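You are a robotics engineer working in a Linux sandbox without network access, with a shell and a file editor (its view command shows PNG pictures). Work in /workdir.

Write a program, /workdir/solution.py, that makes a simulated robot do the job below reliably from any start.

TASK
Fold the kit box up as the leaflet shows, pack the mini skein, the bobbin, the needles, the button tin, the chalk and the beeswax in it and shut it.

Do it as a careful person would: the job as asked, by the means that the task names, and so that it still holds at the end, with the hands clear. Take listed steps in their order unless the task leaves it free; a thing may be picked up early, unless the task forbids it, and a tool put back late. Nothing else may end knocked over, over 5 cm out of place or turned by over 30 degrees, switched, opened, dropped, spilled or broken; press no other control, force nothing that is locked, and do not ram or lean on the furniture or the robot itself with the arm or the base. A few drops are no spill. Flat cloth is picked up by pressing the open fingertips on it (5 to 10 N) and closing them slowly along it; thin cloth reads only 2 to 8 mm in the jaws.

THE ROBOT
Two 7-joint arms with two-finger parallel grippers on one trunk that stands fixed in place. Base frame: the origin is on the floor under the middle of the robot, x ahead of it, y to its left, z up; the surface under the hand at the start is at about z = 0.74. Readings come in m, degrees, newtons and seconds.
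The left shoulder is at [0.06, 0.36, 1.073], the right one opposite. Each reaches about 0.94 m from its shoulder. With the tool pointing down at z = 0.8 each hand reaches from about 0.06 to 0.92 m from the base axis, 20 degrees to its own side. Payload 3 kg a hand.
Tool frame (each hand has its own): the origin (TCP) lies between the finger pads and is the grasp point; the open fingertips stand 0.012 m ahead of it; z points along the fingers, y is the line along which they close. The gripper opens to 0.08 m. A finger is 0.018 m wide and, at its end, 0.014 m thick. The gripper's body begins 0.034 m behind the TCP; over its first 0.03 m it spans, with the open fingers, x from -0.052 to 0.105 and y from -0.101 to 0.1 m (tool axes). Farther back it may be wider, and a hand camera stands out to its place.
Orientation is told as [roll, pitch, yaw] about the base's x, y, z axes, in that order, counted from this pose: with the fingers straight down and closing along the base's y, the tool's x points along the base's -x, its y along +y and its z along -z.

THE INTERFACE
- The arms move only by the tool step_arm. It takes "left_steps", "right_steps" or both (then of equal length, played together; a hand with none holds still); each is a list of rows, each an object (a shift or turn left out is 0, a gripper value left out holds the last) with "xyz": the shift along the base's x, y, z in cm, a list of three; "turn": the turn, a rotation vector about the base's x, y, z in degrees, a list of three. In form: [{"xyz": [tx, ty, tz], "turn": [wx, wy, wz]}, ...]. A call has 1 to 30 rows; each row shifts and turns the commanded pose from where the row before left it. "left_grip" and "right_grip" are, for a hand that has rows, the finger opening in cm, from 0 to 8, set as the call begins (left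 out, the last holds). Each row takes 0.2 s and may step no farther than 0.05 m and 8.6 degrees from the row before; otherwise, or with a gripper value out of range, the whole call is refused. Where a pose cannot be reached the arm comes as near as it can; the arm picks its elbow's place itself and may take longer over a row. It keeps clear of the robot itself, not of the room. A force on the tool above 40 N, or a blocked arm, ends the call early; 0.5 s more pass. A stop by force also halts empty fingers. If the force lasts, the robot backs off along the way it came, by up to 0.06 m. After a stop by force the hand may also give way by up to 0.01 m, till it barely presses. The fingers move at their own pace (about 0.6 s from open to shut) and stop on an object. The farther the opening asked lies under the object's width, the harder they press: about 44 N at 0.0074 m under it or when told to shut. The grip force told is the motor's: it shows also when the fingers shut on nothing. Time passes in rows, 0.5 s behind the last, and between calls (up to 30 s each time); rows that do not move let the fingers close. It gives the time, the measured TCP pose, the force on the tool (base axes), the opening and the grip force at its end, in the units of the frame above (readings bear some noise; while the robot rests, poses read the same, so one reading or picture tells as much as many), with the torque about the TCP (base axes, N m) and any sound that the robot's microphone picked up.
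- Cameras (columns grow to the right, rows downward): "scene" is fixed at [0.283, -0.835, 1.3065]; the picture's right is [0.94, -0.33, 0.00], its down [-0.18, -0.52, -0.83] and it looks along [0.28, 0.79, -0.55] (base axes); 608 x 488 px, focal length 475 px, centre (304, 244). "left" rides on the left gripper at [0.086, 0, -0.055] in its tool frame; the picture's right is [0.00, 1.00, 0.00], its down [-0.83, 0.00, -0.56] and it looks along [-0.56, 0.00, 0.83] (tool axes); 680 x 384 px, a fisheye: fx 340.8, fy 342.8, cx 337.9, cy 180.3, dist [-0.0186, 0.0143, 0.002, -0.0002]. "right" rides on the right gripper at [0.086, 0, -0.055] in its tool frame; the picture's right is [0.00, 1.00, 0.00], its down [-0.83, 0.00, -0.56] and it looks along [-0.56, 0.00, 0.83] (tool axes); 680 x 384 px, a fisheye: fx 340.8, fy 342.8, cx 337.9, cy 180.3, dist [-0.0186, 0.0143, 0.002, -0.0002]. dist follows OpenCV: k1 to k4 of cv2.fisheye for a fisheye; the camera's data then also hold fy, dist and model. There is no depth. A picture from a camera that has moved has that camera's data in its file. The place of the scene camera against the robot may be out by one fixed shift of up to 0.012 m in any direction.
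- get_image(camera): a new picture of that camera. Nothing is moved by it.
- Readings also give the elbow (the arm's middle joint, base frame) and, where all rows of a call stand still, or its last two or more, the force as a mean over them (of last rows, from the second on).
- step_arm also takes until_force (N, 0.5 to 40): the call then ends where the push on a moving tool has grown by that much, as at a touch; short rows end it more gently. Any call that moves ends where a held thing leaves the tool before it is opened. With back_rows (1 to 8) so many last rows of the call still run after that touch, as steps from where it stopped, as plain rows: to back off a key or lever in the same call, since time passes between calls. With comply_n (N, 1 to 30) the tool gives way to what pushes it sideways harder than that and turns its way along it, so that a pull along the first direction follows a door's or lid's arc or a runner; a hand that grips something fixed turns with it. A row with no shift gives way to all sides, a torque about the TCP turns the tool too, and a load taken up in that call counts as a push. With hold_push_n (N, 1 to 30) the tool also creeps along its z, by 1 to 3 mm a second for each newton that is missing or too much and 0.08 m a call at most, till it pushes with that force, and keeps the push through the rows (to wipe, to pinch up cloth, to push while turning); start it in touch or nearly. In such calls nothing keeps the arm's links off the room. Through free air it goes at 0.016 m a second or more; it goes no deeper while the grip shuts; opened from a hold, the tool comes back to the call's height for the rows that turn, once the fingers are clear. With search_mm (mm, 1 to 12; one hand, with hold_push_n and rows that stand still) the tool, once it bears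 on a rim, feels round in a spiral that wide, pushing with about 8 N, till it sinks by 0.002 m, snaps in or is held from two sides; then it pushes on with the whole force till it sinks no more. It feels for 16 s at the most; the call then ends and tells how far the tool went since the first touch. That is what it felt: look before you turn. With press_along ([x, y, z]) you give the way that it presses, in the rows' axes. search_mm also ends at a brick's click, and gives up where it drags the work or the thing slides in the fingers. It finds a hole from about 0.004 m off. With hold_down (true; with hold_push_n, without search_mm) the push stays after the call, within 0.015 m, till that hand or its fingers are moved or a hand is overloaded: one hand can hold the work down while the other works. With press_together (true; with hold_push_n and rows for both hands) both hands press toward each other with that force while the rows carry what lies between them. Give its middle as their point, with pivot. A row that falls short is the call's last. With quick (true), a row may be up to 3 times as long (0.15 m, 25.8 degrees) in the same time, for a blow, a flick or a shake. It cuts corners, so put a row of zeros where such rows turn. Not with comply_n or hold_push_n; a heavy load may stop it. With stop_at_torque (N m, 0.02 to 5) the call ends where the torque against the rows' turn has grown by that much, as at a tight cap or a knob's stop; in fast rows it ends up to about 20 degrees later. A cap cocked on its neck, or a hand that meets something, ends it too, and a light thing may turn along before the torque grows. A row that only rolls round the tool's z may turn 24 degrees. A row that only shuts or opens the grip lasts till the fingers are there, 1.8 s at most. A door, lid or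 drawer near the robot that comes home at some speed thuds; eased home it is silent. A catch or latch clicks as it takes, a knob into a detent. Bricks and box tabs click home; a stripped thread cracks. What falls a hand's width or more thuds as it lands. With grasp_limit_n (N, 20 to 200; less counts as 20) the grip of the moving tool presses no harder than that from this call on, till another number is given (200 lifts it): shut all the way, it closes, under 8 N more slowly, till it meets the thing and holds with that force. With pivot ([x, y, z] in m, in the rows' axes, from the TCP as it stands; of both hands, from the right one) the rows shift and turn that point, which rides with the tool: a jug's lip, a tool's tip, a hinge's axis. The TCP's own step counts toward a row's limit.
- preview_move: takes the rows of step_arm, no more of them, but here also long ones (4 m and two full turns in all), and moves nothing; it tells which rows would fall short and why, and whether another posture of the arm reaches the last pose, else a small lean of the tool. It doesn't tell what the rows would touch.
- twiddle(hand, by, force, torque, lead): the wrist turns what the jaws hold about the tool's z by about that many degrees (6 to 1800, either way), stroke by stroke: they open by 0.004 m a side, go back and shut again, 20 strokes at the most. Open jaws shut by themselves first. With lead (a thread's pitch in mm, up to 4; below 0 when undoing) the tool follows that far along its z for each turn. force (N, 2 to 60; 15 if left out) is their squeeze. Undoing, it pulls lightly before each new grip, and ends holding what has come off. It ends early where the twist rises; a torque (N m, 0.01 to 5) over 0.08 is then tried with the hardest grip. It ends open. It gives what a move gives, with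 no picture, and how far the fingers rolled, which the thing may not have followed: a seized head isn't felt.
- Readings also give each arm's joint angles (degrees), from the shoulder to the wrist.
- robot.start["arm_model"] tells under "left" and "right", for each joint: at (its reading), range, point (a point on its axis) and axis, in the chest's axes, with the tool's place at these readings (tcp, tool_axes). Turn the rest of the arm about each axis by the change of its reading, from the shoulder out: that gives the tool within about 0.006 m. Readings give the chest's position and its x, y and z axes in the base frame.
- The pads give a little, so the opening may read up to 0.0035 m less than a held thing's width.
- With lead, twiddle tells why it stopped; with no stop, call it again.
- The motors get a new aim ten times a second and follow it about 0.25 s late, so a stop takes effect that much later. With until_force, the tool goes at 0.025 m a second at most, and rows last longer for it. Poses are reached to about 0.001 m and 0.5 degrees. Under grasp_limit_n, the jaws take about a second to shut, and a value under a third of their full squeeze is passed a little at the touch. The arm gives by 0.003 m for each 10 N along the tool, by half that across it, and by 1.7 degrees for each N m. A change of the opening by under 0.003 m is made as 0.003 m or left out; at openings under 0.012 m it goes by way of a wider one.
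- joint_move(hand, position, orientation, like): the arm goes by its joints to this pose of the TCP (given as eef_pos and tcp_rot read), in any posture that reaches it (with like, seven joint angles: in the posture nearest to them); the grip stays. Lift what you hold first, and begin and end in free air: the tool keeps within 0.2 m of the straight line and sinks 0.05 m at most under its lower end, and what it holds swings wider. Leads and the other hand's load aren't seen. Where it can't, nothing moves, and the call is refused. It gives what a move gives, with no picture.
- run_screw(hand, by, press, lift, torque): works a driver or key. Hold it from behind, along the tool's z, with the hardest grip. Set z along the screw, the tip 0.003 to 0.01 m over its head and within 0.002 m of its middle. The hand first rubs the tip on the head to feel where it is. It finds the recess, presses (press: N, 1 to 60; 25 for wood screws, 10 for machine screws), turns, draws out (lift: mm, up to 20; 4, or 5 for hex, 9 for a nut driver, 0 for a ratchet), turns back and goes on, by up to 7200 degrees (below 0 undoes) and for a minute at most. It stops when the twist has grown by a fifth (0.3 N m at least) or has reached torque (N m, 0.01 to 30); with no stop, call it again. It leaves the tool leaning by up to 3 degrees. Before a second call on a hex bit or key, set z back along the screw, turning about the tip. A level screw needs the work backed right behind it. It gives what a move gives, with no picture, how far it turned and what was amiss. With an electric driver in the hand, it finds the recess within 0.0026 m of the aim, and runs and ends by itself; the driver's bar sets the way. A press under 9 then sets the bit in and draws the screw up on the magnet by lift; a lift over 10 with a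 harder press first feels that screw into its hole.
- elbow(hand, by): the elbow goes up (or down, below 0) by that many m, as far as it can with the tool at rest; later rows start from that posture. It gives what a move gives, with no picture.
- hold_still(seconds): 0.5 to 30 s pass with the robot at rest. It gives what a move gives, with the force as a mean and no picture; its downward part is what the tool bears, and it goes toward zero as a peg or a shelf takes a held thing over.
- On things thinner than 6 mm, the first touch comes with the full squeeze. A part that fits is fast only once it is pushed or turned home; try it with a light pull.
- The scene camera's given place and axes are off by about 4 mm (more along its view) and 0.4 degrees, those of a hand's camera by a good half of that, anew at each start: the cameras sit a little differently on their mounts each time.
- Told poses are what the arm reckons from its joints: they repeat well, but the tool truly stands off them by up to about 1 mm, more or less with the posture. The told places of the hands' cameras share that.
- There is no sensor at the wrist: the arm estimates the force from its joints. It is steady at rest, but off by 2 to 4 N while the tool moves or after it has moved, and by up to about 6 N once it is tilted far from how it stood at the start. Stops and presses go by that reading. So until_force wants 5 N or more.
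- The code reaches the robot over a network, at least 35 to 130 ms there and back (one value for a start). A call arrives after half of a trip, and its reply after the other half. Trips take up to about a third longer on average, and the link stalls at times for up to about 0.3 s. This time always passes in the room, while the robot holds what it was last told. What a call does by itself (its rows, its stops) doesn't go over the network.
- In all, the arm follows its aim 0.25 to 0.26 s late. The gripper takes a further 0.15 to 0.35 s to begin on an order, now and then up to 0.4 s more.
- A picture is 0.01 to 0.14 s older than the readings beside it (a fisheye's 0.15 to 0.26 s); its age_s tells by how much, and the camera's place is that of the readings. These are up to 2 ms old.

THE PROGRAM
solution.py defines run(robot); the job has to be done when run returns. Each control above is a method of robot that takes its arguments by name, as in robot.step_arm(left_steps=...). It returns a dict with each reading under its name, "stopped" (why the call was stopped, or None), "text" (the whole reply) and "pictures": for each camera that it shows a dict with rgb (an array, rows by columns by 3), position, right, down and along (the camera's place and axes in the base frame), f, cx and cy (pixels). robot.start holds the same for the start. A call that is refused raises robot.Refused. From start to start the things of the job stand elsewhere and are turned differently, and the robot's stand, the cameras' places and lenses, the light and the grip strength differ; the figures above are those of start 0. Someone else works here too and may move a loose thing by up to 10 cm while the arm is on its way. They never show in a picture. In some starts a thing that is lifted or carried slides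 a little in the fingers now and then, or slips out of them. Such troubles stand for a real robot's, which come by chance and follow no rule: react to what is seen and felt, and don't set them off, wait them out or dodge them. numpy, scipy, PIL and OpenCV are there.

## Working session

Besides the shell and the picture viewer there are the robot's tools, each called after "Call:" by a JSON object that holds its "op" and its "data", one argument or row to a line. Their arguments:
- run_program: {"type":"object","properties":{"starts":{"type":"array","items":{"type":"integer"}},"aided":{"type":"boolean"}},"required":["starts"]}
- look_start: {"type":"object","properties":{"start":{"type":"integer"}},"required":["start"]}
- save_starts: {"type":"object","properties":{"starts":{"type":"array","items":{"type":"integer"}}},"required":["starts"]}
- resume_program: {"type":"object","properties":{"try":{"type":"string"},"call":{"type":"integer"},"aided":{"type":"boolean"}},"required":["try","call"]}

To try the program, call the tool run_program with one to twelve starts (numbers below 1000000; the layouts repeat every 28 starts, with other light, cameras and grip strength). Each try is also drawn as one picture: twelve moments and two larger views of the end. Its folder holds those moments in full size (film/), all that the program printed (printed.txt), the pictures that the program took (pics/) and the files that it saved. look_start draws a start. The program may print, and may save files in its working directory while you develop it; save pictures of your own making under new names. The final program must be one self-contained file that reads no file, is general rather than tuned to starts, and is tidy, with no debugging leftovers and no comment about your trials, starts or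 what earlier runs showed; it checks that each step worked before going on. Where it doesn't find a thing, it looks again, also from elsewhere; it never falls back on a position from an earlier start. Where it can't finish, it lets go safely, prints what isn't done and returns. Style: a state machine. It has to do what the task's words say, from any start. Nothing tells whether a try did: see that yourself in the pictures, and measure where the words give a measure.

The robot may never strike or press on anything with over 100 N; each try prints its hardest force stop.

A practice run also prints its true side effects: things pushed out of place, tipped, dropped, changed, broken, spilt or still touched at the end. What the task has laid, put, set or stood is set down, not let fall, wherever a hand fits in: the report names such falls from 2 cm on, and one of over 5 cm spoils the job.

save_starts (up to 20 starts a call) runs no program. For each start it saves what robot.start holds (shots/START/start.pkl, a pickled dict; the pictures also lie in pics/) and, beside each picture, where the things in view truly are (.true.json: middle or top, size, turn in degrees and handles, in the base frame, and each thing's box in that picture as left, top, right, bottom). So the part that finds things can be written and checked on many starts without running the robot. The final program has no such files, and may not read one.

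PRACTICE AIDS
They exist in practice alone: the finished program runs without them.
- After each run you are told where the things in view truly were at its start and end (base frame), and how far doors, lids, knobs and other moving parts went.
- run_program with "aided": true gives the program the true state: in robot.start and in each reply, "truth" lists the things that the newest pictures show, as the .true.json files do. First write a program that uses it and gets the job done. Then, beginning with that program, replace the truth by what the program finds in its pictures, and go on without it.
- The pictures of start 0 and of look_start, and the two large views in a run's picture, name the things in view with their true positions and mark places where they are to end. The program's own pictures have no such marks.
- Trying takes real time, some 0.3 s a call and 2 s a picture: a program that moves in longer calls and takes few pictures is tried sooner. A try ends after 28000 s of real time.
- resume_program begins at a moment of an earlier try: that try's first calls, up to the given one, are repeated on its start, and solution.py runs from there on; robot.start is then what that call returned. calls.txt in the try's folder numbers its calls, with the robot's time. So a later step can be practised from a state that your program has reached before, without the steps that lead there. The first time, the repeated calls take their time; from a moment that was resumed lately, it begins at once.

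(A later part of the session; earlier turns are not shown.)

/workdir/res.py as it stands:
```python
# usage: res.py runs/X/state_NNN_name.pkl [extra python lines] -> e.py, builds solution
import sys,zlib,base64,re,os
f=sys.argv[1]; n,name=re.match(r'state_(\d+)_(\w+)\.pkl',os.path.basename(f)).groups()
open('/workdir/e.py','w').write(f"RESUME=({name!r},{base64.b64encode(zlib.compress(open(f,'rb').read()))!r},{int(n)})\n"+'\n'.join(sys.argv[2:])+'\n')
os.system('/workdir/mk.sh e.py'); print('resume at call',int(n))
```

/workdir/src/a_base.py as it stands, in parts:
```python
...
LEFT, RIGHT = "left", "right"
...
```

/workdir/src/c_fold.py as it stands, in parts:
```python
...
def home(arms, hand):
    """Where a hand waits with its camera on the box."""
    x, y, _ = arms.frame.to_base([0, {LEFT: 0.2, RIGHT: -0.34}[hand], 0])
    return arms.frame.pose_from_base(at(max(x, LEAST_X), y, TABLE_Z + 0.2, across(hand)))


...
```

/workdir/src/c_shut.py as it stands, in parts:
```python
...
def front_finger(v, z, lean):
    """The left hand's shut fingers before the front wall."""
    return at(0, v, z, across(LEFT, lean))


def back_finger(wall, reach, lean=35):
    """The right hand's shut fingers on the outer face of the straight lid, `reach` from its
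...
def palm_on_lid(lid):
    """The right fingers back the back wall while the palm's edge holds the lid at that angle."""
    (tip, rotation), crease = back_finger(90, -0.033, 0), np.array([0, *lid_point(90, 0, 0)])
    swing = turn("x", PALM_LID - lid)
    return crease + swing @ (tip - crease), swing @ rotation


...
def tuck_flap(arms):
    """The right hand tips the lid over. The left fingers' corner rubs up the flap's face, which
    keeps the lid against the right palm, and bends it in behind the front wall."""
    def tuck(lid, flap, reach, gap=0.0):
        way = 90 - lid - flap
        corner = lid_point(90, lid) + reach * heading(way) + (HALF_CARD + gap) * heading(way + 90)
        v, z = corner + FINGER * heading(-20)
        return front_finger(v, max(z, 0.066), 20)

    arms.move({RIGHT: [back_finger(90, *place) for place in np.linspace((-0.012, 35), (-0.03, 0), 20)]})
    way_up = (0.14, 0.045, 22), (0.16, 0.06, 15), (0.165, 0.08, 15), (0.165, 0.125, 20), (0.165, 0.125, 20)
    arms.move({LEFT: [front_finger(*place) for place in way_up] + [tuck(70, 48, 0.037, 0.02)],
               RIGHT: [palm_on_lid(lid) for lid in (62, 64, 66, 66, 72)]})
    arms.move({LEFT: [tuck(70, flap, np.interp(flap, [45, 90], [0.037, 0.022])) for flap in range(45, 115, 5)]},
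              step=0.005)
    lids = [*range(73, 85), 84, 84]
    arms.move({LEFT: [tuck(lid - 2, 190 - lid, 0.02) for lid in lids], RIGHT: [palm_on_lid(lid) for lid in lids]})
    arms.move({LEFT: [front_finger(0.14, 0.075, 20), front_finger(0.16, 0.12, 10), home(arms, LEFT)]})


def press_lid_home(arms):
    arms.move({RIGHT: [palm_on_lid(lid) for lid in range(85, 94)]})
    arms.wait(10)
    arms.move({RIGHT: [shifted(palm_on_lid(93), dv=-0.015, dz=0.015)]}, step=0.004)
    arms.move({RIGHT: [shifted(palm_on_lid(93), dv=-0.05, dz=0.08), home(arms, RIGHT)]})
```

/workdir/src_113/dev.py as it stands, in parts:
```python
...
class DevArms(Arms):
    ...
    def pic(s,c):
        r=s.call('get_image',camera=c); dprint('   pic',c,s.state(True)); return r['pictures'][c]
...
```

```bash
cd /workdir && cat src/c_fold.py
```

```text
# ----------------------------------------------------------------------------------- folding

CLEAR_Z = 0.11
SQUEEZE_N = 24       # keeps a card's edge on the pad that lifts it
GIVE_PER_N = 0.0005  # how far an arm gives sideways
TIPPING = 11         # degrees by which the tray is tipped to get a finger under an edge
LEAST_X = 0.42       # nearer than this a raised hand crowds its own shoulder


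def home(arms, hand):
    """Where a hand waits with its camera on the box."""
    x, y, _ = arms.frame.to_base([0, {LEFT: 0.2, RIGHT: -0.34}[hand], 0])
    return arms.frame.pose_from_base(at(max(x, LEAST_X), y, TABLE_Z + 0.2, across(hand)))


def way_out(arms, pose):
    """The left hand's way from a pose to where it may swing about: first along x, out from
    beside the leaflet, then along y, off the room's wall."""
    tip, rotation = arms.frame.pose_to_base(pose)
    x, y = np.minimum(tip[:2], arms.free_corner)
    return [arms.frame.pose_from_base(at(x, each, tip[2], rotation)) for each in (tip[1], y)]


def fly(arms, hand, pose):
    """Travels to a pose in free air, from wherever the hand hovers."""
    if hand == RIGHT:
        return arms.travel(hand, pose, 0)
    leaving, (turn_in, landing) = way_out(arms, arms.aimed(hand)), way_out(arms, pose)
    if np.linalg.norm(leaving[-1][0] - arms.aimed(hand)[0]) > 0.01:
        arms.move({hand: leaving})
    arms.travel(hand, landing, 0)
    if np.linalg.norm(landing[0] - pose[0]) > 0.01:
        arms.move({hand: [turn_in, pose]})


def go_home(arms, hands=HANDS):
    for hand in hands:
        if np.linalg.norm(arms.aimed(hand)[0] - home(arms, hand)[0]) > 0.03:
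            fly(arms, hand, home(arms, hand))
    arms.move({hand: [home(arms, hand)] * 2 for hand in hands}, dict.fromkeys(hands, 0.08))


def lane(hand, v=0.0):
    """Where a hand waits while the left one works on the near side and the right on the far."""
    own = OWN_SIDE[hand]
    return at(-0.14 * own, v + 0.2 * own, 0.16, tool(-45 * own))


def back_off(arms):
    """Takes the hands up and apart, one that holds the card last, lest the card springs away."""
    poses = {hand: arms.pose(hand) for hand in HANDS}
    apart = poses[LEFT][0][:2] - poses[RIGHT][0][:2]
    apart *= 0.04 / np.linalg.norm(apart) if np.linalg.norm(apart) < 0.35 else 0

    def rise(hand):
        z = poses[hand][0][2]
        return [shifted(poses[hand], *apart * OWN_SIDE[hand] * share, max(least, height - z))
                for share, least, height in ((0.3, 0.03, 0.08), (1, 0.05, 0.14))]

    holding = [hand for hand in HANDS if 0.001 < arms.opening(hand) < 0.015]
    free = [hand for hand in HANDS if hand not in holding]
    for hands in filter(None, [free] + [[hand] for hand in holding]):
        if hands[0] in holding:
            arms.set_grip(hands[0], 0.04, grasp_limit_n=FIRM_N)
        try:
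            arms.move({hand: rise(hand) for hand in hands}, step=0.02)
        except Setback:
            if min(arms.pose(hand)[0][2] for hand in hands) < 0.075:
                raise
    v = {hand: pose[0][1] for hand, pose in poses.items()}
    if v[LEFT] - v[RIGHT] < 0.1:
        arms.move({hand: [lane(hand, (v[LEFT] + v[RIGHT]) / 2)] for hand in HANDS})
    go_home(arms)


def drag_blank(arms, goal):
    """Presses a fingertip on the floor and one on the lid and draws the blank toward `goal`.
    The hands go slowly, lest they chatter, and a little too far, for they slip."""
    start, spots = arms.frame, {LEFT: (0, 0.06), RIGHT: (0, -0.24)}

    def press(hand, z, share=0.0):
        return start.pose_from_base(start.toward(goal, share).pose_to_base(at(*spots[hand], z, across(hand, 15))))

    arms.move({hand: [press(hand, 0.1), press(hand, 0.009)] for hand in HANDS}, dict.fromkeys(HANDS, 0))
    arms.move({hand: [press(hand, 0.003)] * 3 for hand in HANDS}, step=0.001)
    arms.move({hand: [press(hand, 0.003, share) for share in (0.01, 0.03, 0.3, 0.6, 0.9, 1.15)] for hand in HANDS},
              step=0.003)
    arms.frame = goal
    arms.move({hand: [shifted(arms.aimed(hand), dz=dz) for dz in (0, 0.01, 0.1)] for hand in HANDS})


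def lift_arc(width, squeezed):
    """(reach, height, tilt) of a pad that squeezes a panel's edge and lifts it, while the
    hand tilts just enough for its other finger to keep the card behind the crease down."""
    for angle in (1.5, 3, *range(5, 26, 2), 28, 31, 35, 40, 45, 50, 55, 55):
        height = width * sind(angle)
        reach = squeezed - width * (1 - cosd(angle)) - HALF_CARD * sind(angle)
        tilt = np.degrees(np.arcsin((height - 0.0035) / 0.09))
        yield reach + 0.006 * max(0, angle - 20) / 35, height - 0.002 * angle / 55, min(tilt, 10)


class SideFold:
    """Stands a side wall or a wing up. One hand bars the way on the opposite side; the other
    lifts the panel's edge with a pad and then bends it far enough over to stay upright."""

    # The squeeze makes the far arm give upward and the near one downward.
    SINK = {LEFT: -0.0003, RIGHT: -0.0035}

    def __init__(self, arms, side, crease, width, v, other_is_flat):
        self.arms, self.side, self.crease, self.width, self.v = arms, side, crease, width, v
        self.other_is_flat = other_is_flat
        self.worker, self.helper = (LEFT, RIGHT) if side == NEAR else (RIGHT, LEFT)
        self.edge = crease + width
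        self.radius = width - 0.012
        self.grip = {self.worker: 0.08, self.helper: 0 if other_is_flat else 0.08}

    def pad(self, reach, z, tilt):
        own, side = OWN_SIDE[self.worker], self.side
        jaw = turn("x", -own * 10) @ turn("y", -side * tilt) @ [-side * 0.04, 0, 0]
        return jaw + [side * reach, self.v, z + FINGER * sind(10)], tool(-90 * own, -side * tilt, own * 10)

    def bar(self, gap, z):
        if self.other_is_flat:
            return at(-self.side * (self.edge + FINGER + gap), self.v, FINGER_THICK * sind(17) + z,
                      tool(0, 0, OWN_SIDE[self.helper] * 17))
        return at(-self.side * (self.crease + HALF_CARD + FINGER + gap), self.v + OWN_SIDE[self.helper] * 0.02,
                  0.003 + z, tool(0, -self.side * 9, 0))

    def push(self, reach, z):
        return at(self.side * (reach + FINGER), self.v, z, tool())

    def bend(self, angle):
        reach, z = self.radius * heading(angle) + 0.0005 * heading(angle + 90)
        return self.push(self.crease + reach, HALF_CARD + z)

    def bent_angle(self):
        u, _, z = self.arms.pose(self.worker)[0]
        return np.degrees(np.arctan2(z - HALF_CARD, abs(u) - FINGER - self.crease) + HALF_CARD / self.radius)

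    def close_in(self, poses):
        """Brings the bar down and against the card while the worker passes these five poses."""
        arms, worker, helper = self.arms, self.worker, self.helper
        arms.travel(RIGHT, lane(RIGHT, self.v), np.interp(self.v, [WING_V, 0], [-55, -25]))
        arms.move({hand: [lane(hand, self.v)] for hand in HANDS})
        arms.move({worker: poses[:3], helper: [self.bar(0.012, 0.14), self.bar(0.007, 0.02), self.bar(0.007, 0.004)]},
                  self.grip)
        arms.creep({worker: poses[3], helper: self.bar(0.007, -0.0003)}, self.grip, 0.0008)
        arms.creep({worker: poses[4], helper: self.bar(-0.001, -0.0003)}, self.grip, 0.0017)

    def squeeze(self, depth):
        self.arms.creep({self.worker: self.pad(self.edge - depth, self.SINK[self.worker], -3),
                         self.helper: self.bar(-depth, self.SINK[self.helper] - 0.0007)}, self.grip, 0.002, rest=2)
        return (self.arms.force(RIGHT)[0] - self.arms.force(LEFT)[0]) / 2

    def lift_edge(self):
        arms, worker, helper, edge = self.arms, self.worker, self.helper, self.edge
        self.close_in([self.pad(edge + gap, z, -3) for gap, z in
                       ((0.011, 0.14), (0.007, 0.02), (0.007, 0.004), (0.007, 0), (-0.001, -0.0003))])
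        depth = 0.0105
        force = self.squeeze(depth)
        if force < SQUEEZE_N / 3:
            raise Setback("the card's edges are not between the hands")
        if force < SQUEEZE_N - 2:
            depth += min(0.005, (SQUEEZE_N - force) * GIVE_PER_N)
            self.squeeze(depth)
        arms.move({worker: [self.pad(reach, z + 0.7 * self.SINK[worker], tilt)
                            for reach, z, tilt in lift_arc(self.width, edge - depth)]}, step=0.01)
        if abs(arms.force(helper)[0]) < 7:
            raise Setback("the edge slipped off the pad")
        arms.move({worker: [self.pad(edge - 0.009, 0.68 * self.width, 0), self.pad(edge + 0.001, 0.05, 0),
                            self.push(edge + 0.004, 0.045), self.push(edge + 0.004, 0.006)],
                   helper: [self.bar(-0.001, -0.001)]}, step=0.02)

    def run(self, angle, overbend, seconds):
        """Folds the panel on from the angle at which it stands."""
        arms, worker, helper, crease, width = self.arms, self.worker, self.helper, self.crease, self.width
        if angle < 15:
            self.lift_edge()
        else:
            self.close_in([self.push(self.edge + 0.007, z) for z in (0.14, 0.02, 0.006, 0.006, 0.006)])
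        rising = [self.push(crease + width * cosd(a) - 0.002, max(0.006, width * sind(a) - 0.017))
                  for a in (25, 30, 40, 50, 60, 70, 80)]
        arms.move({worker: rising, helper: [self.bar(-0.003, self.SINK[helper] / 2 - 0.001)]}, step=0.01)
        arms.move({worker: [self.bend(a) for a in (*np.linspace(90, overbend, 10), overbend, overbend)]}, step=0.01)
        aim = overbend
        for _ in range(round(seconds / 3)):
            aim = np.clip(aim + np.clip(overbend - self.bent_angle(), -4, 4), overbend - 5, overbend + 10)
            arms.move({worker: [self.bend(aim)] * 12}, step=0.001)
        outside = self.push(crease + 0.024, self.radius)
        arms.move({worker: [self.bend(a) for a in np.linspace(overbend, 90, 6)] + [outside],
                   helper: [self.bar(-0.001, -0.001)]}, step=0.01)
        arms.move({worker: [outside, self.push(crease + 0.024, CLEAR_Z)],
                   helper: [self.bar(0.012, 0.006), self.bar(0.012, CLEAR_Z)]})
        arms.move({hand: [shifted(arms.aimed(hand), du=-0.02 * OWN_SIDE[hand], dz=0.04), lane(hand, self.v)]
                   for hand in HANDS})


def wall_grip(hand, side, v, z=0.025, out=0.0):
    return at(side * (HALF_U + out), v, z, across(hand, 12))


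def take_wall(arms, hand, side, end):
    """Pinches a side wall toward that end."""
    v = end * 0.07
    arms.travel(hand, wall_grip(hand, side, v, CLEAR_Z), -15 if (hand, side) == (RIGHT, FAR) else 0)
    arms.move({hand: [wall_grip(hand, side, v, 0.062, 0.003)]}, {hand: 0.04})
    arms.move({hand: [wall_grip(hand, side, v, 0.025, 0.003)]}, may_lean=False)
    arms.move({hand: [wall_grip(hand, side, v)] * 6}, {hand: 0}, may_lean=False)
    if not 0.001 < arms.opening(hand) < 0.005:
        raise Setback("the side wall is not in the jaws")


def leave_wall(arms, hand):
    pose = arms.aimed(hand)
    arms.set_grip(hand, 0.04, rows=3)
    arms.move({hand: [shifted(pose, dz=z - pose[0][2]) for z in (0.062, CLEAR_Z)]})


def tipped(pose, share):
    """A pose that rides with the tray while its far side is raised by that share of TIPPING."""
    pivot, rotation = np.array([-LID_U - WING, 0, 0]), turn("y", -TIPPING * share)
    return pivot + rotation @ (pose[0] - pivot), rotation @ pose[1]


def fold_ear(arms, side, end):
    """One hand takes the side wall and keeps it, the other sweeps its ear well past square."""
    worker = LEFT if end == FRONT else RIGHT
    helper = OTHER[worker]

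    def sweep(angle, z=0.024, gap=0.0):
        along = np.array([-side * sind(angle), end * cosd(angle), 0])
        normal = np.array([side * cosd(angle), end * sind(angle), 0])
        off = HALF_CARD + gap + 0.016 * abs(normal[0]) + FINGER * abs(normal[1])
        return np.array([side * HALF_U, end * EAR_V, z]) + 0.035 * along + off * normal, across(worker, 5)

    arms.travel(worker, sweep(0, CLEAR_Z, 0.024), 0)
    arms.set_grip(worker, 0, rows=1)
    take_wall(arms, helper, side, -end)
    arms.move({worker: [sweep(0, gap=0.024)]}, may_lean=False)
    angles = np.linspace(0, 155, 14)
    arms.move({worker: [sweep(a) for a in angles] + [sweep(angles[-1])] * 2}, step=0.012, may_lean=False)
    arms.wait(3)
    arms.move({worker: [sweep(a) for a in angles[:6:-1]] + [sweep(80, gap=0.008), sweep(80, CLEAR_Z, 0.008)]},
              step=0.02)


def front_point(wall, top, inner, reach, off):
    """(v, z) of the inner wall's point `reach` from its crease and `off` toward its outer face."""
    total = wall + top + inner
    return (np.array([HALF_V, HALF_CARD]) + WALL * heading(wall) + WALL_TOP * heading(wall + top)
            + reach * heading(total) + off * heading(total - 90))


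FRONT_U, HALF_OPEN = 0.055, 0.02


def before_front():
    return pad_at(FRONT_U, (0.275, 0.11), 20, HALF_OPEN)


def raise_front(arms):
    """The right hand, on the far wall, tips the tray so that a left finger gets under the front's
    edge and stands the front wall up."""
    u, half, held = FRONT_U, HALF_OPEN, arms.aimed(RIGHT)
    length = WALL + WALL_TOP + INNER
    edge_rise = (LID_U + WING + u) * sind(TIPPING)

    def scoop(angle, lean, z=0.0):
        if angle + lean < 90:
            return pad_at(u, front_point(angle, 0, 0, INNER, HALF_CARD) + [0, z], lean, half, 0.016)
        return pad_at(u, front_point(angle, 0, 0, INNER - 0.016, HALF_CARD), lean, half)

    arms.move({RIGHT: [tipped(held, 1)] * 3}, step=0.01)
    under = scoop(0, 30, edge_rise)
    arms.move({LEFT: [shifted(under, dv=0.03, dz=0.03), shifted(under, dv=0.025), shifted(under, dv=-0.001)]},
              step=0.02)
    shares = np.linspace(1, 0, 7)[1:]
    arms.move({LEFT: [scoop(np.degrees(np.arcsin(edge_rise * (1 - s) / length)), 30, edge_rise * s)
                      for s in shares],
               RIGHT: [tipped(held, s) for s in shares]})
    arms.move({LEFT: [scoop(a, np.interp(a, [40, 90], [30, 15])) for a in [*range(25, 95, 5), 90, 90]]},
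              step=0.01)
    arms.wait(2)
    arms.move({LEFT: [scoop(a, 20) for a in (80, 70, 60, 50, 40)]
               + [pad_at(u, vz, 20, half) for vz in ((0.215, 0.06), (0.215, 0.11))] + [before_front()]}, step=0.02)


def leading_tip(vz, lean):
    """The left hand with the tip of its leading finger at that (v, z)."""
    return pad_at(FRONT_U, vz, lean, -HALF_OPEN - FINGER_THICK / 2)


def on_inner_wall(wall, top, inner, reach, lean, lead=0.0):
    off = HALF_CARD - lead + FINGER_THICK / 2 * abs(sind(wall + top + inner + lean))
    return leading_tip(front_point(wall, top, inner, reach, off), lean)


def bend_wall_top(arms):
    """Pushes close to the wall top, so that its crease yields before the inner wall's."""
    arms.move({LEFT: [leading_tip((0.215, 0.05), 25)]
               + [on_inner_wall(wall, 0, 0, 0.024, 25) for wall in range(40, 100, 10)]}, step=0.01)
    arms.move({LEFT: [on_inner_wall(90, top, 5, np.interp(top, [30, 90], [0.018, 0.026]),
                                    np.interp(top, [30, 90], [25, 15]), 0.004) for top in range(3, 93, 3)]}, step=0.005)


def right_rolled_front(arms):
    """Stands a front wall up again whose creases are bent already."""
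    arms.move({LEFT: [leading_tip((v, 0.061), 12) for v in (0.2, 0.075)]}, step=0.008)


def front_grip(z, dv=0.0, u=FRONT_U):
    return at(u, HALF_V - WALL_TOP / 2 + dv, z, tool())


def roll_front(arms):
    """Swings the inner wall down over the ears and takes the double wall in the jaws."""
    def pad(total, lean, thick=0.0):
        return pad_at(FRONT_U, front_point(90, 90, total - 180, 0.04, HALF_CARD), lean, -HALF_OPEN - thick)

    arms.move({LEFT: [on_inner_wall(90, 80, inner, 0.036, 12, 0.002) for inner in range(20, 53, 3)]
               + [pad(222, 10, 0.004), pad(230, 6), pad(240, 3), pad(248, 0)]
               + [front_grip(0.0115, -0.003)] * 3}, step=0.002)
    arms.move({LEFT: [front_grip(0.0115)] * 8}, {LEFT: 0}, step=0.002)
    if arms.opening(LEFT) < 0.007:
        raise Setback("the double wall is not in the jaws")


def latch_front(arms):
    """The jaws work the inner wall over the slots and the palm presses its tabs home."""
    for rock in (0.003, 0.006, 0.006):
        if arms.clicks:
            return
        for _ in range(10):
            if arms.opening(LEFT) < 0.01:
                break
            arms.move({LEFT: [front_grip(z) for z in (0.016, 0.006, 0.006, 0.012)]}, {LEFT: 0}, step=0.002)
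        arms.move({LEFT: [front_grip(0.0125)] * 3}, {LEFT: 0.014})
        arms.move({LEFT: [front_grip(0)] + [front_grip(-0.001)] * 3}, {LEFT: 0.005}, step=0.002)
        if arms.clicks < 2:
            arms.move({LEFT: [front_grip(-0.001, dv) for dv in (-rock, rock, 0)]}, step=0.001)
        arms.move({LEFT: [front_grip(0.0115)]}, step=0.004)
    if not arms.clicks:
        raise Setback("the tabs did not click")


def seat_front(arms):
    """With the jaws slack, the palm presses the latched inner wall right down; then they grip again."""
    arms.move({LEFT: [front_grip(0.0125)] * 3}, {LEFT: 0.016})
    arms.move({LEFT: [front_grip(z) for z in (0.001, 0, 0, 0, 0.0115)]}, step=0.002)
    arms.set_grip(LEFT, 0.005, rows=3)


def take_front(arms):
    arms.move({LEFT: [front_grip(z, u=0) for z in (CLEAR_Z, 0.02)]}, {LEFT: 0.03})
    arms.set_grip(LEFT, 0.005)
    if not 0.007 < arms.opening(LEFT) < 0.012:
        raise Setback("the front wall is not in the jaws")


def slide_tray(arms, goal, hands):
    """These hands, of which one holds the tray, take it to `goal`."""
    if not arms.frame.is_near(goal, 0.004, 1):
        arms.move({hand: [arms.frame.pose_from_base(goal.pose_to_base(arms.aimed(hand)))] for hand in hands}, step=0.02)
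        arms.frame = goal


def leave_front(arms):
    pose = arms.aimed(LEFT)
    arms.move({LEFT: [pose] * 4 + [shifted(pose, dz=CLEAR_Z)]}, {LEFT: 0.024})


def lid_point(wall, lid=0.0, reach=LID, off=0.0):
    """(v, z) of the lid's point `reach` from its crease and `off` toward its outer face."""
    return (np.array([-HALF_V, HALF_CARD]) + BACK_WALL * heading(180 - wall)
            + reach * heading(180 - wall - lid) + off * heading(270 - wall - lid))


def flap_grip(wall, lean=0.0, u=0.0):
    """Holds the flap while the lid stands at that angle."""
    return pad_at(u, lid_point(wall) + 0.026 * heading(90 - lean), lean)


def raise_lid(arms):
    """The left hand, on the far wall, tips the tray so that a right finger gets under the
    flap. That hand stands back wall and lid up, then lays them back by the flap, which folds."""
    u, half, held = 0.05, HALF_OPEN, arms.aimed(LEFT)
    edge_rise = (LID_U + WING + u) * sind(TIPPING)

    def scoop(angle, lean, z=0.0):
        if angle + lean < 90:
            return pad_at(u, lid_point(angle, 0, LID + FLAP, HALF_CARD) + [0, z], -lean, -half, 0.016)
        return pad_at(u, lid_point(angle, 0, LID + FLAP - 0.018, HALF_CARD), -lean, -half)

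    under = scoop(0, 30, edge_rise)
    arms.travel(RIGHT, shifted(under, dv=-0.03, dz=0.1), 0)
    arms.move({LEFT: [tipped(held, 1)] * 3, RIGHT: [arms.aimed(RIGHT)]}, {RIGHT: 2 * half}, step=0.01)
    arms.move({RIGHT: [shifted(under, dv=-0.03, dz=0.03), shifted(under, dv=-0.025), shifted(under, dv=0.001)]},
              step=0.02)
    shares = np.linspace(1, 0, 7)[1:]
    rise = np.degrees(edge_rise / (BACK_WALL + LID + FLAP))
    arms.move({RIGHT: [scoop(rise * (1 - s), 30, edge_rise * s) for s in shares],
               LEFT: [tipped(held, s) for s in shares]})
    arms.move({RIGHT: [scoop(a, np.interp(a, [55, 88], [30, 0])) for a in (*range(10, 90, 5), 88)]}, step=0.02)
    arms.move({RIGHT: [flap_grip(90, 0, u)] * 7}, {RIGHT: 0})
    if not 0.001 < arms.opening(RIGHT) < 0.006:
        raise Setback("the flap is not in the jaws")
    arms.move({RIGHT: [flap_grip(a, 0, u) for a in range(85, -5, -5)] + [flap_grip(-0.3, 4, u)] * 5}, step=0.02)
    pose = flap_grip(0, 0, u)
    arms.move({RIGHT: [pose] * 4 + [shifted(pose, dz=CLEAR_Z)]}, {RIGHT: 0.08})
    leave_wall(arms, LEFT)
```

```bash
cd /workdir && cat src/c_pack.py src/c_plan.py; ls runs | tail -15; cat runs/118*/log.txt | cut -c1-200
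```

```text
# ----------------------------------------------------------------------------------- packing

HOVER_Z = 0.1
CARRY_Z = 0.035      # clears the things on the table
OVER_WALL_Z = 0.075
GRASP_Z = 0.0065
RELEASE_Z = 0.0125   # the palm just clears the walls
GRASP_MARGIN = 0.009
GENTLE_N, FIRM_N = 20, 200
TURNING_V = HALF_V + 0.09
PUT_YAW = -90
NUDGE = 0.04


def bearing(arms, place):
    """The direction from the left shoulder to that (u, v), in the box frame."""
    u, v = place - arms.frame.from_base(arms.chains[LEFT].points[0])[:2]
    return np.degrees(np.arctan2(v, u))


def fly_over(arms, place, yaw):
    """Takes the open left hand over that (u, v), by the joints where the way is long."""
    (tip, rotation), goal = arms.aimed(LEFT), at(*place, HOVER_Z, tool(yaw))
    if np.linalg.norm(tip - goal[0]) > 0.05 or rotation[:, 1] @ goal[1][:, 1] < cosd(30):
        fly(arms, LEFT, goal)
    arms.move({LEFT: [goal] * 3}, {LEFT: 0.08})


def pick(arms, grasp, width):
    def pose(z):
        return at(*grasp.place, z, tool(grasp.yaw))

    fly_over(arms, grasp.place, grasp.yaw)
    arms.move({LEFT: [pose(0.05), pose(0.03)]}, {LEFT: width + 2 * GRASP_MARGIN}, step=0.02)
    arms.move({LEFT: [pose(grasp.z)]}, step=0.006, until_force=12)
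    arms.move({LEFT: [pose(grasp.z)] * 6}, {LEFT: 0}, grasp_limit_n=GENTLE_N)
    if not 0.7 * width < arms.opening(LEFT) < width + 0.008:
        let_go(arms)
        raise Setback("the thing is not squarely in the jaws")


def carry(arms, grasp, u):
    """Takes the thing low over the table to the front wall, turns it there and lifts it."""
    z = CARRY_Z if grasp.place[1] > HALF_V + 0.055 else OVER_WALL_Z
    lifted = at(*grasp.place, z, tool(grasp.yaw))
    places = np.linspace(way_out(arms, lifted)[0][0][:2], [u, TURNING_V], 4)
    wrist = grasp.yaw - bearing(arms, places[0])
    arms.move({LEFT: [lifted] + [at(*place, z, tool(wrist + bearing(arms, place))) for place in places]})
    arms.travel(LEFT, at(u, TURNING_V, z, tool(PUT_YAW)), 0)
    arms.move({LEFT: [at(u, HALF_V + 0.06, OVER_WALL_Z, tool(PUT_YAW))]})


def holds_thing(arms):
    return arms.opening(LEFT) > 0.015 and arms.reply["left_gripper_force"] > GENTLE_N / 4


def let_go(arms):
    pose = arms.aimed(LEFT)
    arms.move({LEFT: [pose] * 4 + [shifted(pose, dz=HOVER_Z - pose[0][2])]},
              {LEFT: min(0.08, arms.opening(LEFT) + 0.012)}, grasp_limit_n=FIRM_N)


def set_down(arms, z):
    if arms.touch_down(LEFT, z, 0.006, 10) > 0.034:
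        raise Setback("something is in the way")
    let_go(arms)


def put(arms, slot):
    arms.move({LEFT: [at(*slot, OVER_WALL_Z, tool(PUT_YAW))]})
    arms.move({LEFT: [at(*slot, 0.036, tool(PUT_YAW))]}, until_force=10)
    if not holds_thing(arms):
        raise Setback("the thing has left the jaws")
    set_down(arms, RELEASE_Z)


def put_back(arms):
    """Sets the thing down on the table before the box."""
    (u, v, _), rotation = arms.pose(LEFT)
    arms.move({LEFT: [at(u, v, OVER_WALL_Z, rotation), at(u, TURNING_V, OVER_WALL_Z, rotation)]})
    set_down(arms, GRASP_Z)


def nudge_thing(arms, nudge):
    """The shut fingers press lightly on a thing's top and draw it along."""
    def pose(place, z):
        return at(*place, z, turn("z", nudge.yaw) @ tool(0, nudge.lean))

    fly_over(arms, nudge.hover, nudge.yaw)
    arms.move({LEFT: [pose(nudge.start, z) for z in (0.08, 0.05, 0.028)]}, {LEFT: 0})
    z = arms.touch_down(LEFT, 0.01, 0.002, 6) - 0.002
    arms.move({LEFT: [pose(nudge.start, z)] * 3 + [pose(nudge.end, z)]}, step=0.003)
    arms.move({LEFT: [pose(nudge.end, z + 0.01), pose(nudge.end, HOVER_Z)]})


# ---------------------------------------------------------------------------------- planning

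WALL_GAP = 0.018     # between the table's end and the room's wall
LEANS_BACK = 0.03    # the leaflet, from its foot to the height of the palm
LEAST_ROOM = 0.004
WRIST_RANGE = -198, 108
# The hand's body and its camera from above, at yaw 0.
BODY = np.array([[[-0.052, -0.101], [0.052, 0.101]], [[-0.115, -0.035], [0, 0.035]]])


def clearance(points, rectangle):
    """How far the nearest point lies outside a rectangle, given by its low and high corner."""
    return np.maximum(rectangle[0] - points, points - rectangle[1]).max(axis=1).min(initial=1)


def outlines(things):
    return np.vstack([np.zeros((0, 2))] + [thing.outline() for thing in things])


class Room(NamedTuple):
    """What a step needs of the box's place."""
    beyond: float     # free on the far side of its middle
    ahead: float      # free on the front's side of its middle
    highest_y: float  # for the arms' reach


SIDES_ROOM = Room(0.23, 0.26, -0.1)
EAR_ROOM = Room(0.195, 0.23, -0.07)
FRONT_ROOM = Room(0.195, 0.275, -0.1)
BACK_ROOM = Room(0.23, 0.143, 0.03)
PACKING_ROOM = Room(0.21, 0.25, -0.11)


def work_place(table, things, room):
    x = max(min(0.5, table.free_to - room.beyond), table.edge + 0.135)
    points = outlines(things)
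    return Frame(x, min(room.highest_y, points[np.abs(points[:, 0] - x) < 0.2, 1].min(initial=1) - room.ahead))


class Grasp(NamedTuple):
    merit: float
    yaw: float
    z: float
    hand_room: float
    finger_room: float
    place: object     # (u, v)


class Nudge(NamedTuple):
    yaw: float
    lean: float
    hover: object     # (u, v), as are start and end
    start: object
    end: object
    thing: Thing      # as it will lie then


class Reach:
    """Plans the left hand's approach to a thing. Its body has to keep clear of what is tall,
    its fingers of what is low."""

    def __init__(self, arms, table, others):
        self.arms, self.table = arms, table
        corners = np.c_[PANELS["floor"][2], np.zeros(4)]
        self.tray = arms.frame.to_base(np.linspace(corners, np.roll(corners, 1, axis=0), 30).reshape(-1, 3))[:, :2]
        wall = np.c_[GRID_X, np.full(len(GRID_X), table.end + WALL_GAP)]
        self.tall = np.vstack([table.obstacles + [LEANS_BACK, 0], wall])
        self.low = np.vstack([self.tray, outlines(others)])

    def place(self, thing):
        return self.arms.frame.from_base([*thing.place, 0])[:2]

    def room(self, points, parts, thing, yaw):
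        around = (points - thing.place) @ turn("z", yaw + self.arms.frame.yaw)[:2, :2]
        return min(clearance(around, part) for part in parts)

    def yaws(self, thing, step):
        """The yaws, in such steps from the thing's own, that the wrist allows there and on the way out."""
        pose = at(*self.place(thing), HOVER_Z, tool())
        yaws = thing.yaw - self.arms.frame.yaw + np.arange(-540, 361, step)
        wrists = np.array([yaws - bearing(self.arms, tip[:2]) for tip, _ in (pose, *way_out(self.arms, pose))])
        return yaws[np.all((WRIST_RANGE[0] < wrists) & (wrists < WRIST_RANGE[1]), axis=0)]

    def grasp(self, thing):
        """The best way to grip a thing, with the room that it leaves the hand and the fingers."""
        kind, place = KINDS[thing.name], self.place(thing)
        reach = kind.width / 2 + GRASP_MARGIN + FINGER_THICK
        fingers = np.array([[[-FINGER, -reach], [FINGER, reach]]])

        def turned(yaw):
            slant = abs(self.arms.tcp_for(LEFT, at(*place, GRASP_Z, tool(yaw)))[1][2, 1])
            over_tray = self.room(self.tray, BODY, thing, yaw) < LEAST_ROOM
            z = max(RELEASE_Z - 0.001 if over_tray else GRASP_Z, 0.002 + slant * reach)
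            hand, finger = self.room(self.tall, BODY, thing, yaw), self.room(self.low, fingers, thing, yaw)
            merit = 3 * min(hand, 0.02) + min(finger, 0.012) - z - 0.03 * slant - 2e-5 * abs(yaw - PUT_YAW)
            return Grasp(merit, yaw, z, hand, finger, place)

        return max(map(turned, self.yaws(thing, kind.symmetry)))

    def nudge(self, thing):
        """The best way to draw a thing to where it can be gripped better. Where even the hand's
        short side is too long, it leans toward its camera."""
        def hand_room(thing, yaw):
            return min(self.room(self.tall, BODY, thing, yaw), 0.02)

        def merit(moved):
            edge = moved.place[0] - self.table.edge
            return self.grasp(moved).merit + 3 * hand_room(moved, yaw) + 3 * min(edge, 0.06)

        yaw = max(self.yaws(thing, 3), key=lambda yaw: hand_room(thing, yaw) - 2e-5 * abs(yaw - PUT_YAW))
        moved = max((thing._replace(place=thing.place + NUDGE * way) for way in WAYS[::4]), key=merit)
        tight = hand_room(thing, yaw) < LEAST_ROOM
        aside = -0.004 * tight * heading(yaw)
        start, end = self.place(thing), self.place(moved)
        return Nudge(yaw, -15 * tight, start + 5 * aside, start + aside, end + aside, moved)
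113_start178
113_start179
113_start180
114_start180
115_start180
116_start180
116_start181
116_start186
116_start191
116_start192
116_start193
116_start194
116_start195
117_start180
118_start180
=== shut #364
683s #365 go_home L 0,199,199 F-0,0,-1 s-0 R 0,-340,200 F-1,1,-0 s-2 | 1,-2 y-0 FL=49 LID=-1 RW=96 LW=96 WT=87 FW=90 IW=92 RFE=90
   == track 0.3s #367 (0.488,-0.114,0.1) q=0.98 err 0.6,-1.0,0.1 RS=91 LS=90 RFE=91/90 LFE=92 RBE=91 LBE=89 FW=86/90 WT=87/87 IW=92/92 BW=31/31 LID=0/-1 RW=98/96 LW=98/96 FL=21/49
686s #368 sweep_lid_ R -0,-333,93 F-1,1,-1 s5 L -0,116,40 F4,0,2 s15 | -1,-0 y-0 FL=50 LID=0 IW=93 BW=31 LS=90
689s #369 sweep_li R -0,-230,201 F-1,0,0 s-1 | -1,-0 y-0 FL=49 LID=3
693s #370 sweep_li R -0,-117,63 F-1,-0,0 s0 | -1,-0 y-0 LID=4 BW=88 LBE=90 RBE=92
694s #371 sweep_li R -1,-117,41 F-1,-0,1 s0 | -1,-0 y-0 WT=86
   pic scene  | -1,-0 y-0 FL=49 LID=4 RW=96 LW=96 WT=86 FW=90 IW=93 RFE=90 BW=88 LS=90 LBE=90 RBE=92
695s #373 tuck_fla R 1,-116,39 F-2,0,1 s0 | -2,-0 y-0 LID=8 BW=90
697s #374 tuck_fla R 1,-117,36 F-1,-2,2 s1 | -3,-0 y-1 LID=16
698s #375 tuck_fla R 0,-117,32 F-0,-3,2 s2 | -3,-0 y-1 LID=28 LBE=91
699s #376 tuck_fla R 1,-117,28 F-1,-2,3 s4 | -3,-0 y-1 LID=42
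701s #377 tuck_fla R 1,-118,25 F-0,-2,3 s8 | -3,-0 y-1 LID=56
703s #378 tuck_flap L 1,135,122 F1,1,1 s2 R -0,-122,23 F-1,0,2 s15 | -4,4 y-1 LID=70
705s #379 tuck_fla L 0,118,101 F2,3,1 s3 | -4,3 y-1 FL=69 LID=69 LBE=90
706s #380 tuck_fla L 0,108,99 F2,4,-0 s3 | -4,3 y-1 FL=88 LID=68
708s #381 tuck_fla L 0,99,99 F2,4,1 s3 | -4,3 y-1 FL=104 LID=67
709s #382 tuck_fla L 0,95,98 F0,5,0 s3 | -4,3 y-1 FL=111
710s #383 tuck_fla L 1,97,87 F2,4,0 s3 R 1,-125,26 F-1,-5,4 s18 | -4,4 y-1 FL=114 LID=70
711s #384 tuck_fla L 0,100,73 F2,4,-0 s3 R 1,-127,27 F-0,-3,6 s20 | -4,4 y-1 FL=111 LID=75
713s #385 tuck_fla L -0,102,65 F2,4,1 s4 R 1,-129,30 F-1,-3,8 s23 | -4,4 y-1 FL=109 LID=77
714s #386 tuck_fla L -0,102,65 F2,4,1 s4 R 1,-129,30 F-1,-3,8 s23 | -4,4 y-1 
715s #387 tuck_flap L 0,200,199 F1,0,-1 s-0 | -4,4 y-1 LID=81 RS=90
717s #388 press_li R 0,-130,29 F-3,-2,3 s26 | -4,4 y-1 LID=88 BW=89
718s #389 press_li R -0,-132,31 F-1,-1,2 s29 | -4,4 y-1 LID=93 BW=88
719s #390 press_li R 0,-132,32 F-1,-1,4 s30 | -4,5 y-1 LID=94
730s #391 press_lid_ L 0,200,199 F0,1,1 s-0 R 0,-132,32 F-1,-1,4 s30 | -4,5 y-1 
731s #392 press_lid_ R 0,-148,46 F-2,0,0 s29 | -4,5 y-1 RBE=90
733s #393 press_lid_ R -0,-339,200 F-1,0,1 s10 | -4,5 y-1 FL=86
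739s #394 press_lid_ L 0,200,200 F0,1,-0 s-0 R -0,-340,200 F-1,-1,1 s10 | -4,5 y-1 
*** stopped
*** END  | -4,5 y-1 FL=86 LID=94 RW=96 LW=96 WT=86 FW=90 IW=93 RFE=90 BW=88 LS=90 LBE=90 RBE=90 RS=90
```

```bash
cd /workdir && python3 - <<'E'
p='src/c_shut.py'
s=open(p).read()
s=s.replace("""    lids = [*range(73, 85), 84, 84]
    arms.move({LEFT: [tuck(lid - 2, 190 - lid, 0.02) for lid in lids], RIGHT: [palm_on_lid(lid) for lid in lids]})
""","""    arms.move({LEFT: [tuck(lid - 2, 190 - lid, 0.02) for lid in range(73, 85)],
               RIGHT: [palm_on_lid(lid) for lid in (*range(73, 89), 88, 88)]})
""")
s=s.replace("range(85, 94)]","range(89, 94)]")
open(p,'w').write(s)
E
cat > /tmp/y.py <<'E'
_t=tuck_flap
_n=[0]
def tuck_flap(a):
    _n[0]+=1
    if _n[0]==1:
        a.move({RIGHT: [back_finger(90, *place) for place in np.linspace((-0.012, 35), (-0.03, 0), 20)]})
        way_up = (0.14, 0.045, 22), (0.16, 0.06, 15), (0.165, 0.08, 15), (0.165, 0.125, 20), (0.165, 0.125, 20)
        a.move({LEFT: [front_finger(*place) for place in way_up]+[home(a,LEFT)], RIGHT: [palm_on_lid(lid) for lid in (62, 64, 66, 66, 72)]})
        a.move({RIGHT: [palm_on_lid(lid) for lid in range(73,89)]})
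    else:
        a.pic("scene"); _t(a)
_m=DevArms.move
def move(s,paths,*a,**k):
    n=max(len(p) for p in paths.values())
    if n<9: return _m(s,paths,*a,**k)
    for i in range(0,n,4):
        _m(s,{h:p[min(i,len(p)-1):i+4] for h,p in paths.items()},*a,tag=sys._getframe(1).f_code.co_name[:8],**k)
DevArms.move=move
E
python3 res.py runs/116_start180/state_364_shut.pkl "$(cat /tmp/y.py)"
```

```text
resume at call 364
```

Call:
{"op": "resume_program", "data": {
  "try": "116_start180",
  "call": 364,
  "aided": true
}}

```text
start 180: the program ran to its end; ended at 779 s after 51 calls; force stops 0; side effects: none; picture: runs/119_start180/film.png
truly, at the start (base frame, m): kit box middle [0.486, -0.038, 0.741], turned 178.0 degrees; mini skein middle [0.305, 0.254, 0.75], turned -19.0 degrees; kit box inside top [0.486, -0.04, 0.743], turned 178.0 degrees; bobbin middle [0.593, 0.265, 0.75], turned 10.0 degrees; needles middle [0.473, 0.249, 0.748], turned -179.0 degrees; button tin middle [0.401, 0.323, 0.749], turned -37.0 degrees; chalk middle [0.465, 0.413, 0.748], turned -27.0 degrees; beeswax middle [0.627, 0.35, 0.748], turned -91.0 degrees; kit box leaflet middle [0.797, -0.09, 0.873], turned -88.0 degrees; kit box left side middle [0.614, -0.042, 0.741], turned to 0.0 degrees (shut 90.0, open 0.0); kit box left front ear middle [0.618, 0.09, 0.741], turned to -0.0 degrees (shut 90.0, open 0.0); kit box left back ear middle [0.609, -0.175, 0.741], turned to 0.0 degrees (shut 90.0, open 0.0); kit box front wall middle [0.49, 0.095, 0.741], turned to -0.0 degrees (shut 90.0, open 0.0); kit box back wall middle [0.481, -0.171, 0.741], turned to -0.0 degrees (shut 90.0, open 0.0); kit box wall top middle [0.491, 0.125, 0.741], turned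 to -0.0 degrees (shut 90.0, open 0.0); kit box inner wall middle [0.492, 0.155, 0.741], turned to 0.0 degrees (shut 90.0, open 0.0)
truly, at the end (base frame, m): kit box wall top middle [0.487, -0.002, 0.795], turned to 86.5 degrees (shut 90.0, open 0.0); kit box front wall middle [0.487, 0.001, 0.768], turned to 89.5 degrees (shut 90.0, open 0.0); kit box inner wall middle [0.487, -0.006, 0.769], turned to 92.7 degrees (shut 90.0, open 0.0); kit box lid middle [0.484, -0.113, 0.792], turned to 93.8 degrees (shut 90.0, open 0.0); kit box left side middle [0.586, -0.108, 0.768], turned to 89.8 degrees (shut 90.0, open 0.0); kit box right side middle [0.383, -0.103, 0.768], turned to 89.7 degrees (shut 90.0, open 0.0); kit box back wall middle [0.482, -0.213, 0.768], turned to 87.7 degrees (shut 90.0, open 0.0); kit box leaflet middle [0.797, -0.09, 0.873], turned -88.0 degrees
truly, parts that move: kit box left side turns from 90 (shut) to 0 (open) degrees: 0 at the start, 0 to 89.9 on the way, 89.8 at the end; kit box left front ear turns from 90 (shut) to 0 (open) degrees: -0 at the start, -0 to -0 on the way, -0 at the end; kit box left back ear turns from 90 (shut) to 0 (open) degrees: 0 at the start, 0 to 91.4 on the way, 89.5 at the end; kit box front wall turns from 90 (shut) to 0 (open) degrees: -0 at the start, -0 to 89.6 on the way, 89.5 at the end; kit box back wall turns from 90 (shut) to 0 (open) degrees: -0 at the start, -0 to 90.5 on the way, 87.7 at the end; kit box wall top turns from 90 (shut) to 0 (open) degrees: -0 at the start, -0 to 86.7 on the way, 86.5 at the end; kit box inner wall turns from 90 (shut) to 0 (open) degrees: 0 at the start, 0 to 92.7 on the way, 92.7 at the end; kit box lid flap turns from 90 (shut) to 0 (open) degrees: 49.1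 at the start, 38.4 to 106.7 on the way, 86 at the end
The box is folded, packed and shut.
END  | -1,0 y1 FL=86 LID=94 RW=96 LW=95 WT=86 FW=90 IW=93 RFE=90 BW=88 LS=90 LBE=90 RBE=90 RS=90
```

```bash
cd /workdir && cut -c1-200 runs/119*/log.txt
```

```text
=== shut #364
683s #365 go_home L 0,199,199 F0,1,-1 s-0 R -0,-340,200 F-0,0,-0 s-2 | 1,-2 y-0 FL=49 LID=-1 RW=96 LW=96 WT=87 FW=90 IW=92 RFE=90
   == track 0.3s #367 (0.488,-0.114,0.0) q=0.98 err 0.7,-0.7,0.0 RS=91 LS=91 RFE=91/90 LFE=92 RBE=91 LBE=89 FW=86/90 WT=87/87 IW=92/92 BW=30/31 LID=1/-1 RW=97/96 LW=97/96 FL=25/49
686s #368 sweep_lid_ R 0,-334,91 F-1,1,-1 s5 L 1,115,40 F4,0,2 s16 | -1,-1 y-0 FL=50 LID=0 BW=31 LS=90
689s #369 sweep_li R -0,-232,201 F-1,-0,1 s-1 | -1,-0 y-0 FL=49 LID=3
693s #370 sweep_li R -0,-117,64 F-2,-0,2 s0 | -1,-0 y-0 LID=4 WT=86 IW=93 BW=88 LBE=90 RBE=92
694s #371 sweep_li R -0,-117,41 F-1,-1,1 s0 | -1,-0 y-0 LID=3 BW=89
695s #372 tuck_fla R 0,-116,39 F-1,0,1 s0 | -1,-0 y-0 LID=8 BW=90
696s #373 tuck_fla R 1,-117,36 F-1,-2,2 s1 | -2,-0 y-1 LID=16 LBE=91
698s #374 tuck_fla R 0,-118,33 F0,-2,3 s1 | -2,-0 y-1 LID=28
699s #375 tuck_fla R 1,-117,28 F-1,-1,4 s4 | -2,-0 y-1 LID=42
701s #376 tuck_fla R 0,-118,25 F-1,-3,5 s8 | -2,-0 y-1 FL=48 LID=56
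703s #377 tuck_flap L 0,200,200 F-0,-0,0 s-0 R 0,-123,24 F-1,-1,2 s15 | -3,3 y-1 LID=69
704s #378 tuck_fla R 0,-124,25 F-1,1,3 s18 | -3,5 y-1 LID=73
706s #379 tuck_fla R 0,-127,27 F1,-1,2 s21 | -3,5 y-1 LID=77
707s #380 tuck_fla R 0,-129,28 F1,1,2 s23 | -3,5 y-1 LID=82 LBE=90
709s #381 tuck_fla R 0,-131,29 F0,-1,3 s26 | -3,5 y-1 LID=86 RS=90
710s #382 press_lid_ R 0,-132,34 F-0,-2,8 s29 | -3,6 y-1 LID=87
721s #383 press_lid_ L 1,199,200 F0,-1,0 s-0 R 0,-132,33 F-1,-2,8 s29 | -3,6 y-1 
722s #384 press_lid_ R -0,-148,46 F-1,-1,-0 s29 | -3,6 y-1 FL=38 LID=74 BW=86 LBE=89 RBE=89
724s #385 press_lid_ R -0,-340,200 F-0,1,1 s10 | -3,6 y-1 LID=59
=== shut #385
726s #386 go_home L 1,199,200 F1,-0,-0 s-0 R -0,-340,200 F-0,1,1 s10 | -3,6 y-1 
   == track 0.3s #388 (0.485,-0.109,-1.0) q=0.98 err -0.1,-0.6,0.0 RS=90/90 LS=91/90 RFE=91/90 LFE=92 RBE=91/89 LBE=89/89 FW=87/90 WT=87/86 IW=92/93 BW=57/86 LID=87/59 RW=99/96 LW=99/96 FL=88/38
729s #389 shove_lid_ R -0,-337,42 F-1,2,1 s-17 L 0,115,40 F2,2,1 s12 | -1,-1 y-0 
732s #390 shove_lid_ R -1,-177,41 F0,1,1 s-23 | -1,-1 y-0 BW=82
736s #391 shove_lid_ R -1,-117,42 F-1,-2,1 s-26 | -1,-0 y-0 BW=88 LBE=90 RBE=90
   pic scene  | -1,-0 y-0 FL=38 LID=59 RW=96 LW=96 WT=86 FW=90 IW=93 RFE=90 BW=88 LS=90 LBE=90 RBE=90 RS=90
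738s #393 tuck_fla R -1,-118,40 F-1,-1,1 s-22 | -1,-0 y-0 BW=89
739s #394 tuck_fla R -1,-117,35 F-1,-2,2 s-17 | -1,-0 y-0 LID=60
741s #395 tuck_fla R -2,-119,31 F-1,-1,0 s-12 | -1,-0 y-0 FL=39 LID=59 BW=87
742s #396 tuck_fla R -1,-118,27 F-2,-2,1 s-10 | -1,-0 y-0 
743s #397 tuck_fla R -1,-118,23 F-2,-2,1 s-11 | -1,-0 y-0 LID=60 BW=90
746s #398 tuck_flap L 1,135,121 F2,1,0 s1 R -2,-123,23 F-0,-0,0 s-13 | -1,5 y-0 LID=76 BW=86 LBE=89 RBE=89
748s #399 tuck_fla L 1,119,101 F2,2,1 s1 | -1,5 y-0 FL=54
750s #400 tuck_fla L 1,108,99 F1,3,1 s2 | -1,5 y-0 FL=78 LID=74
751s #401 tuck_fla L 1,100,98 F1,5,1 s2 | 0,4 y-1 FL=95
752s #402 tuck_fla L 1,96,98 F2,5,1 s2 | 0,4 y-1 FL=104
753s #403 tuck_fla L 1,98,87 F2,5,0 s2 R -1,-125,26 F-0,-4,5 s-17 | 0,4 y-1 FL=107 LID=76
755s #404 tuck_fla L 0,101,72 F1,4,0 s3 R -2,-128,27 F-3,-4,3 s-21 | -1,3 y-0 FL=103 LID=80
756s #405 tuck_fla L 1,103,64 F1,3,0 s3 R -1,-129,29 F-2,-5,7 s-25 | -1,3 y-0 FL=100 LID=83 BW=87
758s #406 tuck_fla L 1,103,64 F2,4,-0 s3 R -1,-131,32 F-3,-6,10 s-31 | 0,3 y-0 FL=98 LID=84
758s #407 tuck_fla L 1,104,64 F2,4,-0 s3 R -1,-131,32 F-3,-6,9 s-31 | 0,3 y-0 LID=85
760s #408 tuck_flap L 1,201,200 F-1,-0,-0 s-1 | -1,3 y-0 LID=88 LW=95 LBE=90
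762s #409 press_lid_ R -1,-132,32 F-1,-3,2 s-34 | -1,3 y-0 LID=94 BW=88 RBE=90
772s #410 press_lid_ L 1,201,200 F-1,-0,-0 s-1 R -2,-132,32 F0,-3,2 s-34 | -1,3 y-0 
774s #411 press_lid_ R -1,-148,46 F-1,-0,-1 s-32 | -1,3 y-0 
776s #412 press_lid_ R -2,-340,200 F-1,-0,-0 s-43 | -1,3 y-0 FL=86
=== shut #412
778s #413 go_home L 1,201,199 F1,-0,-1 s-1 R -2,-340,200 F-1,-1,-0 s-43 | -1,3 y-0 
   == track 0.3s #415 (0.485,-0.106,-1.6) q=1.00 err 0.8,-0.3,-0.6 RS=90/90 LS=91/90 RFE=91/90 LFE=92 RBE=91/90 LBE=89/90 FW=87/90 WT=87/86 IW=92/93 BW=87/88 LID=90/94 RW=99/96 LW=99/95 FL=88/86
*** The box is folded, packed and shut.
*** END  | -1,0 y1 FL=86 LID=94 RW=96 LW=95 WT=86 FW=90 IW=93 RFE=90 BW=88 LS=90 LBE=90 RBE=90 RS=90
```

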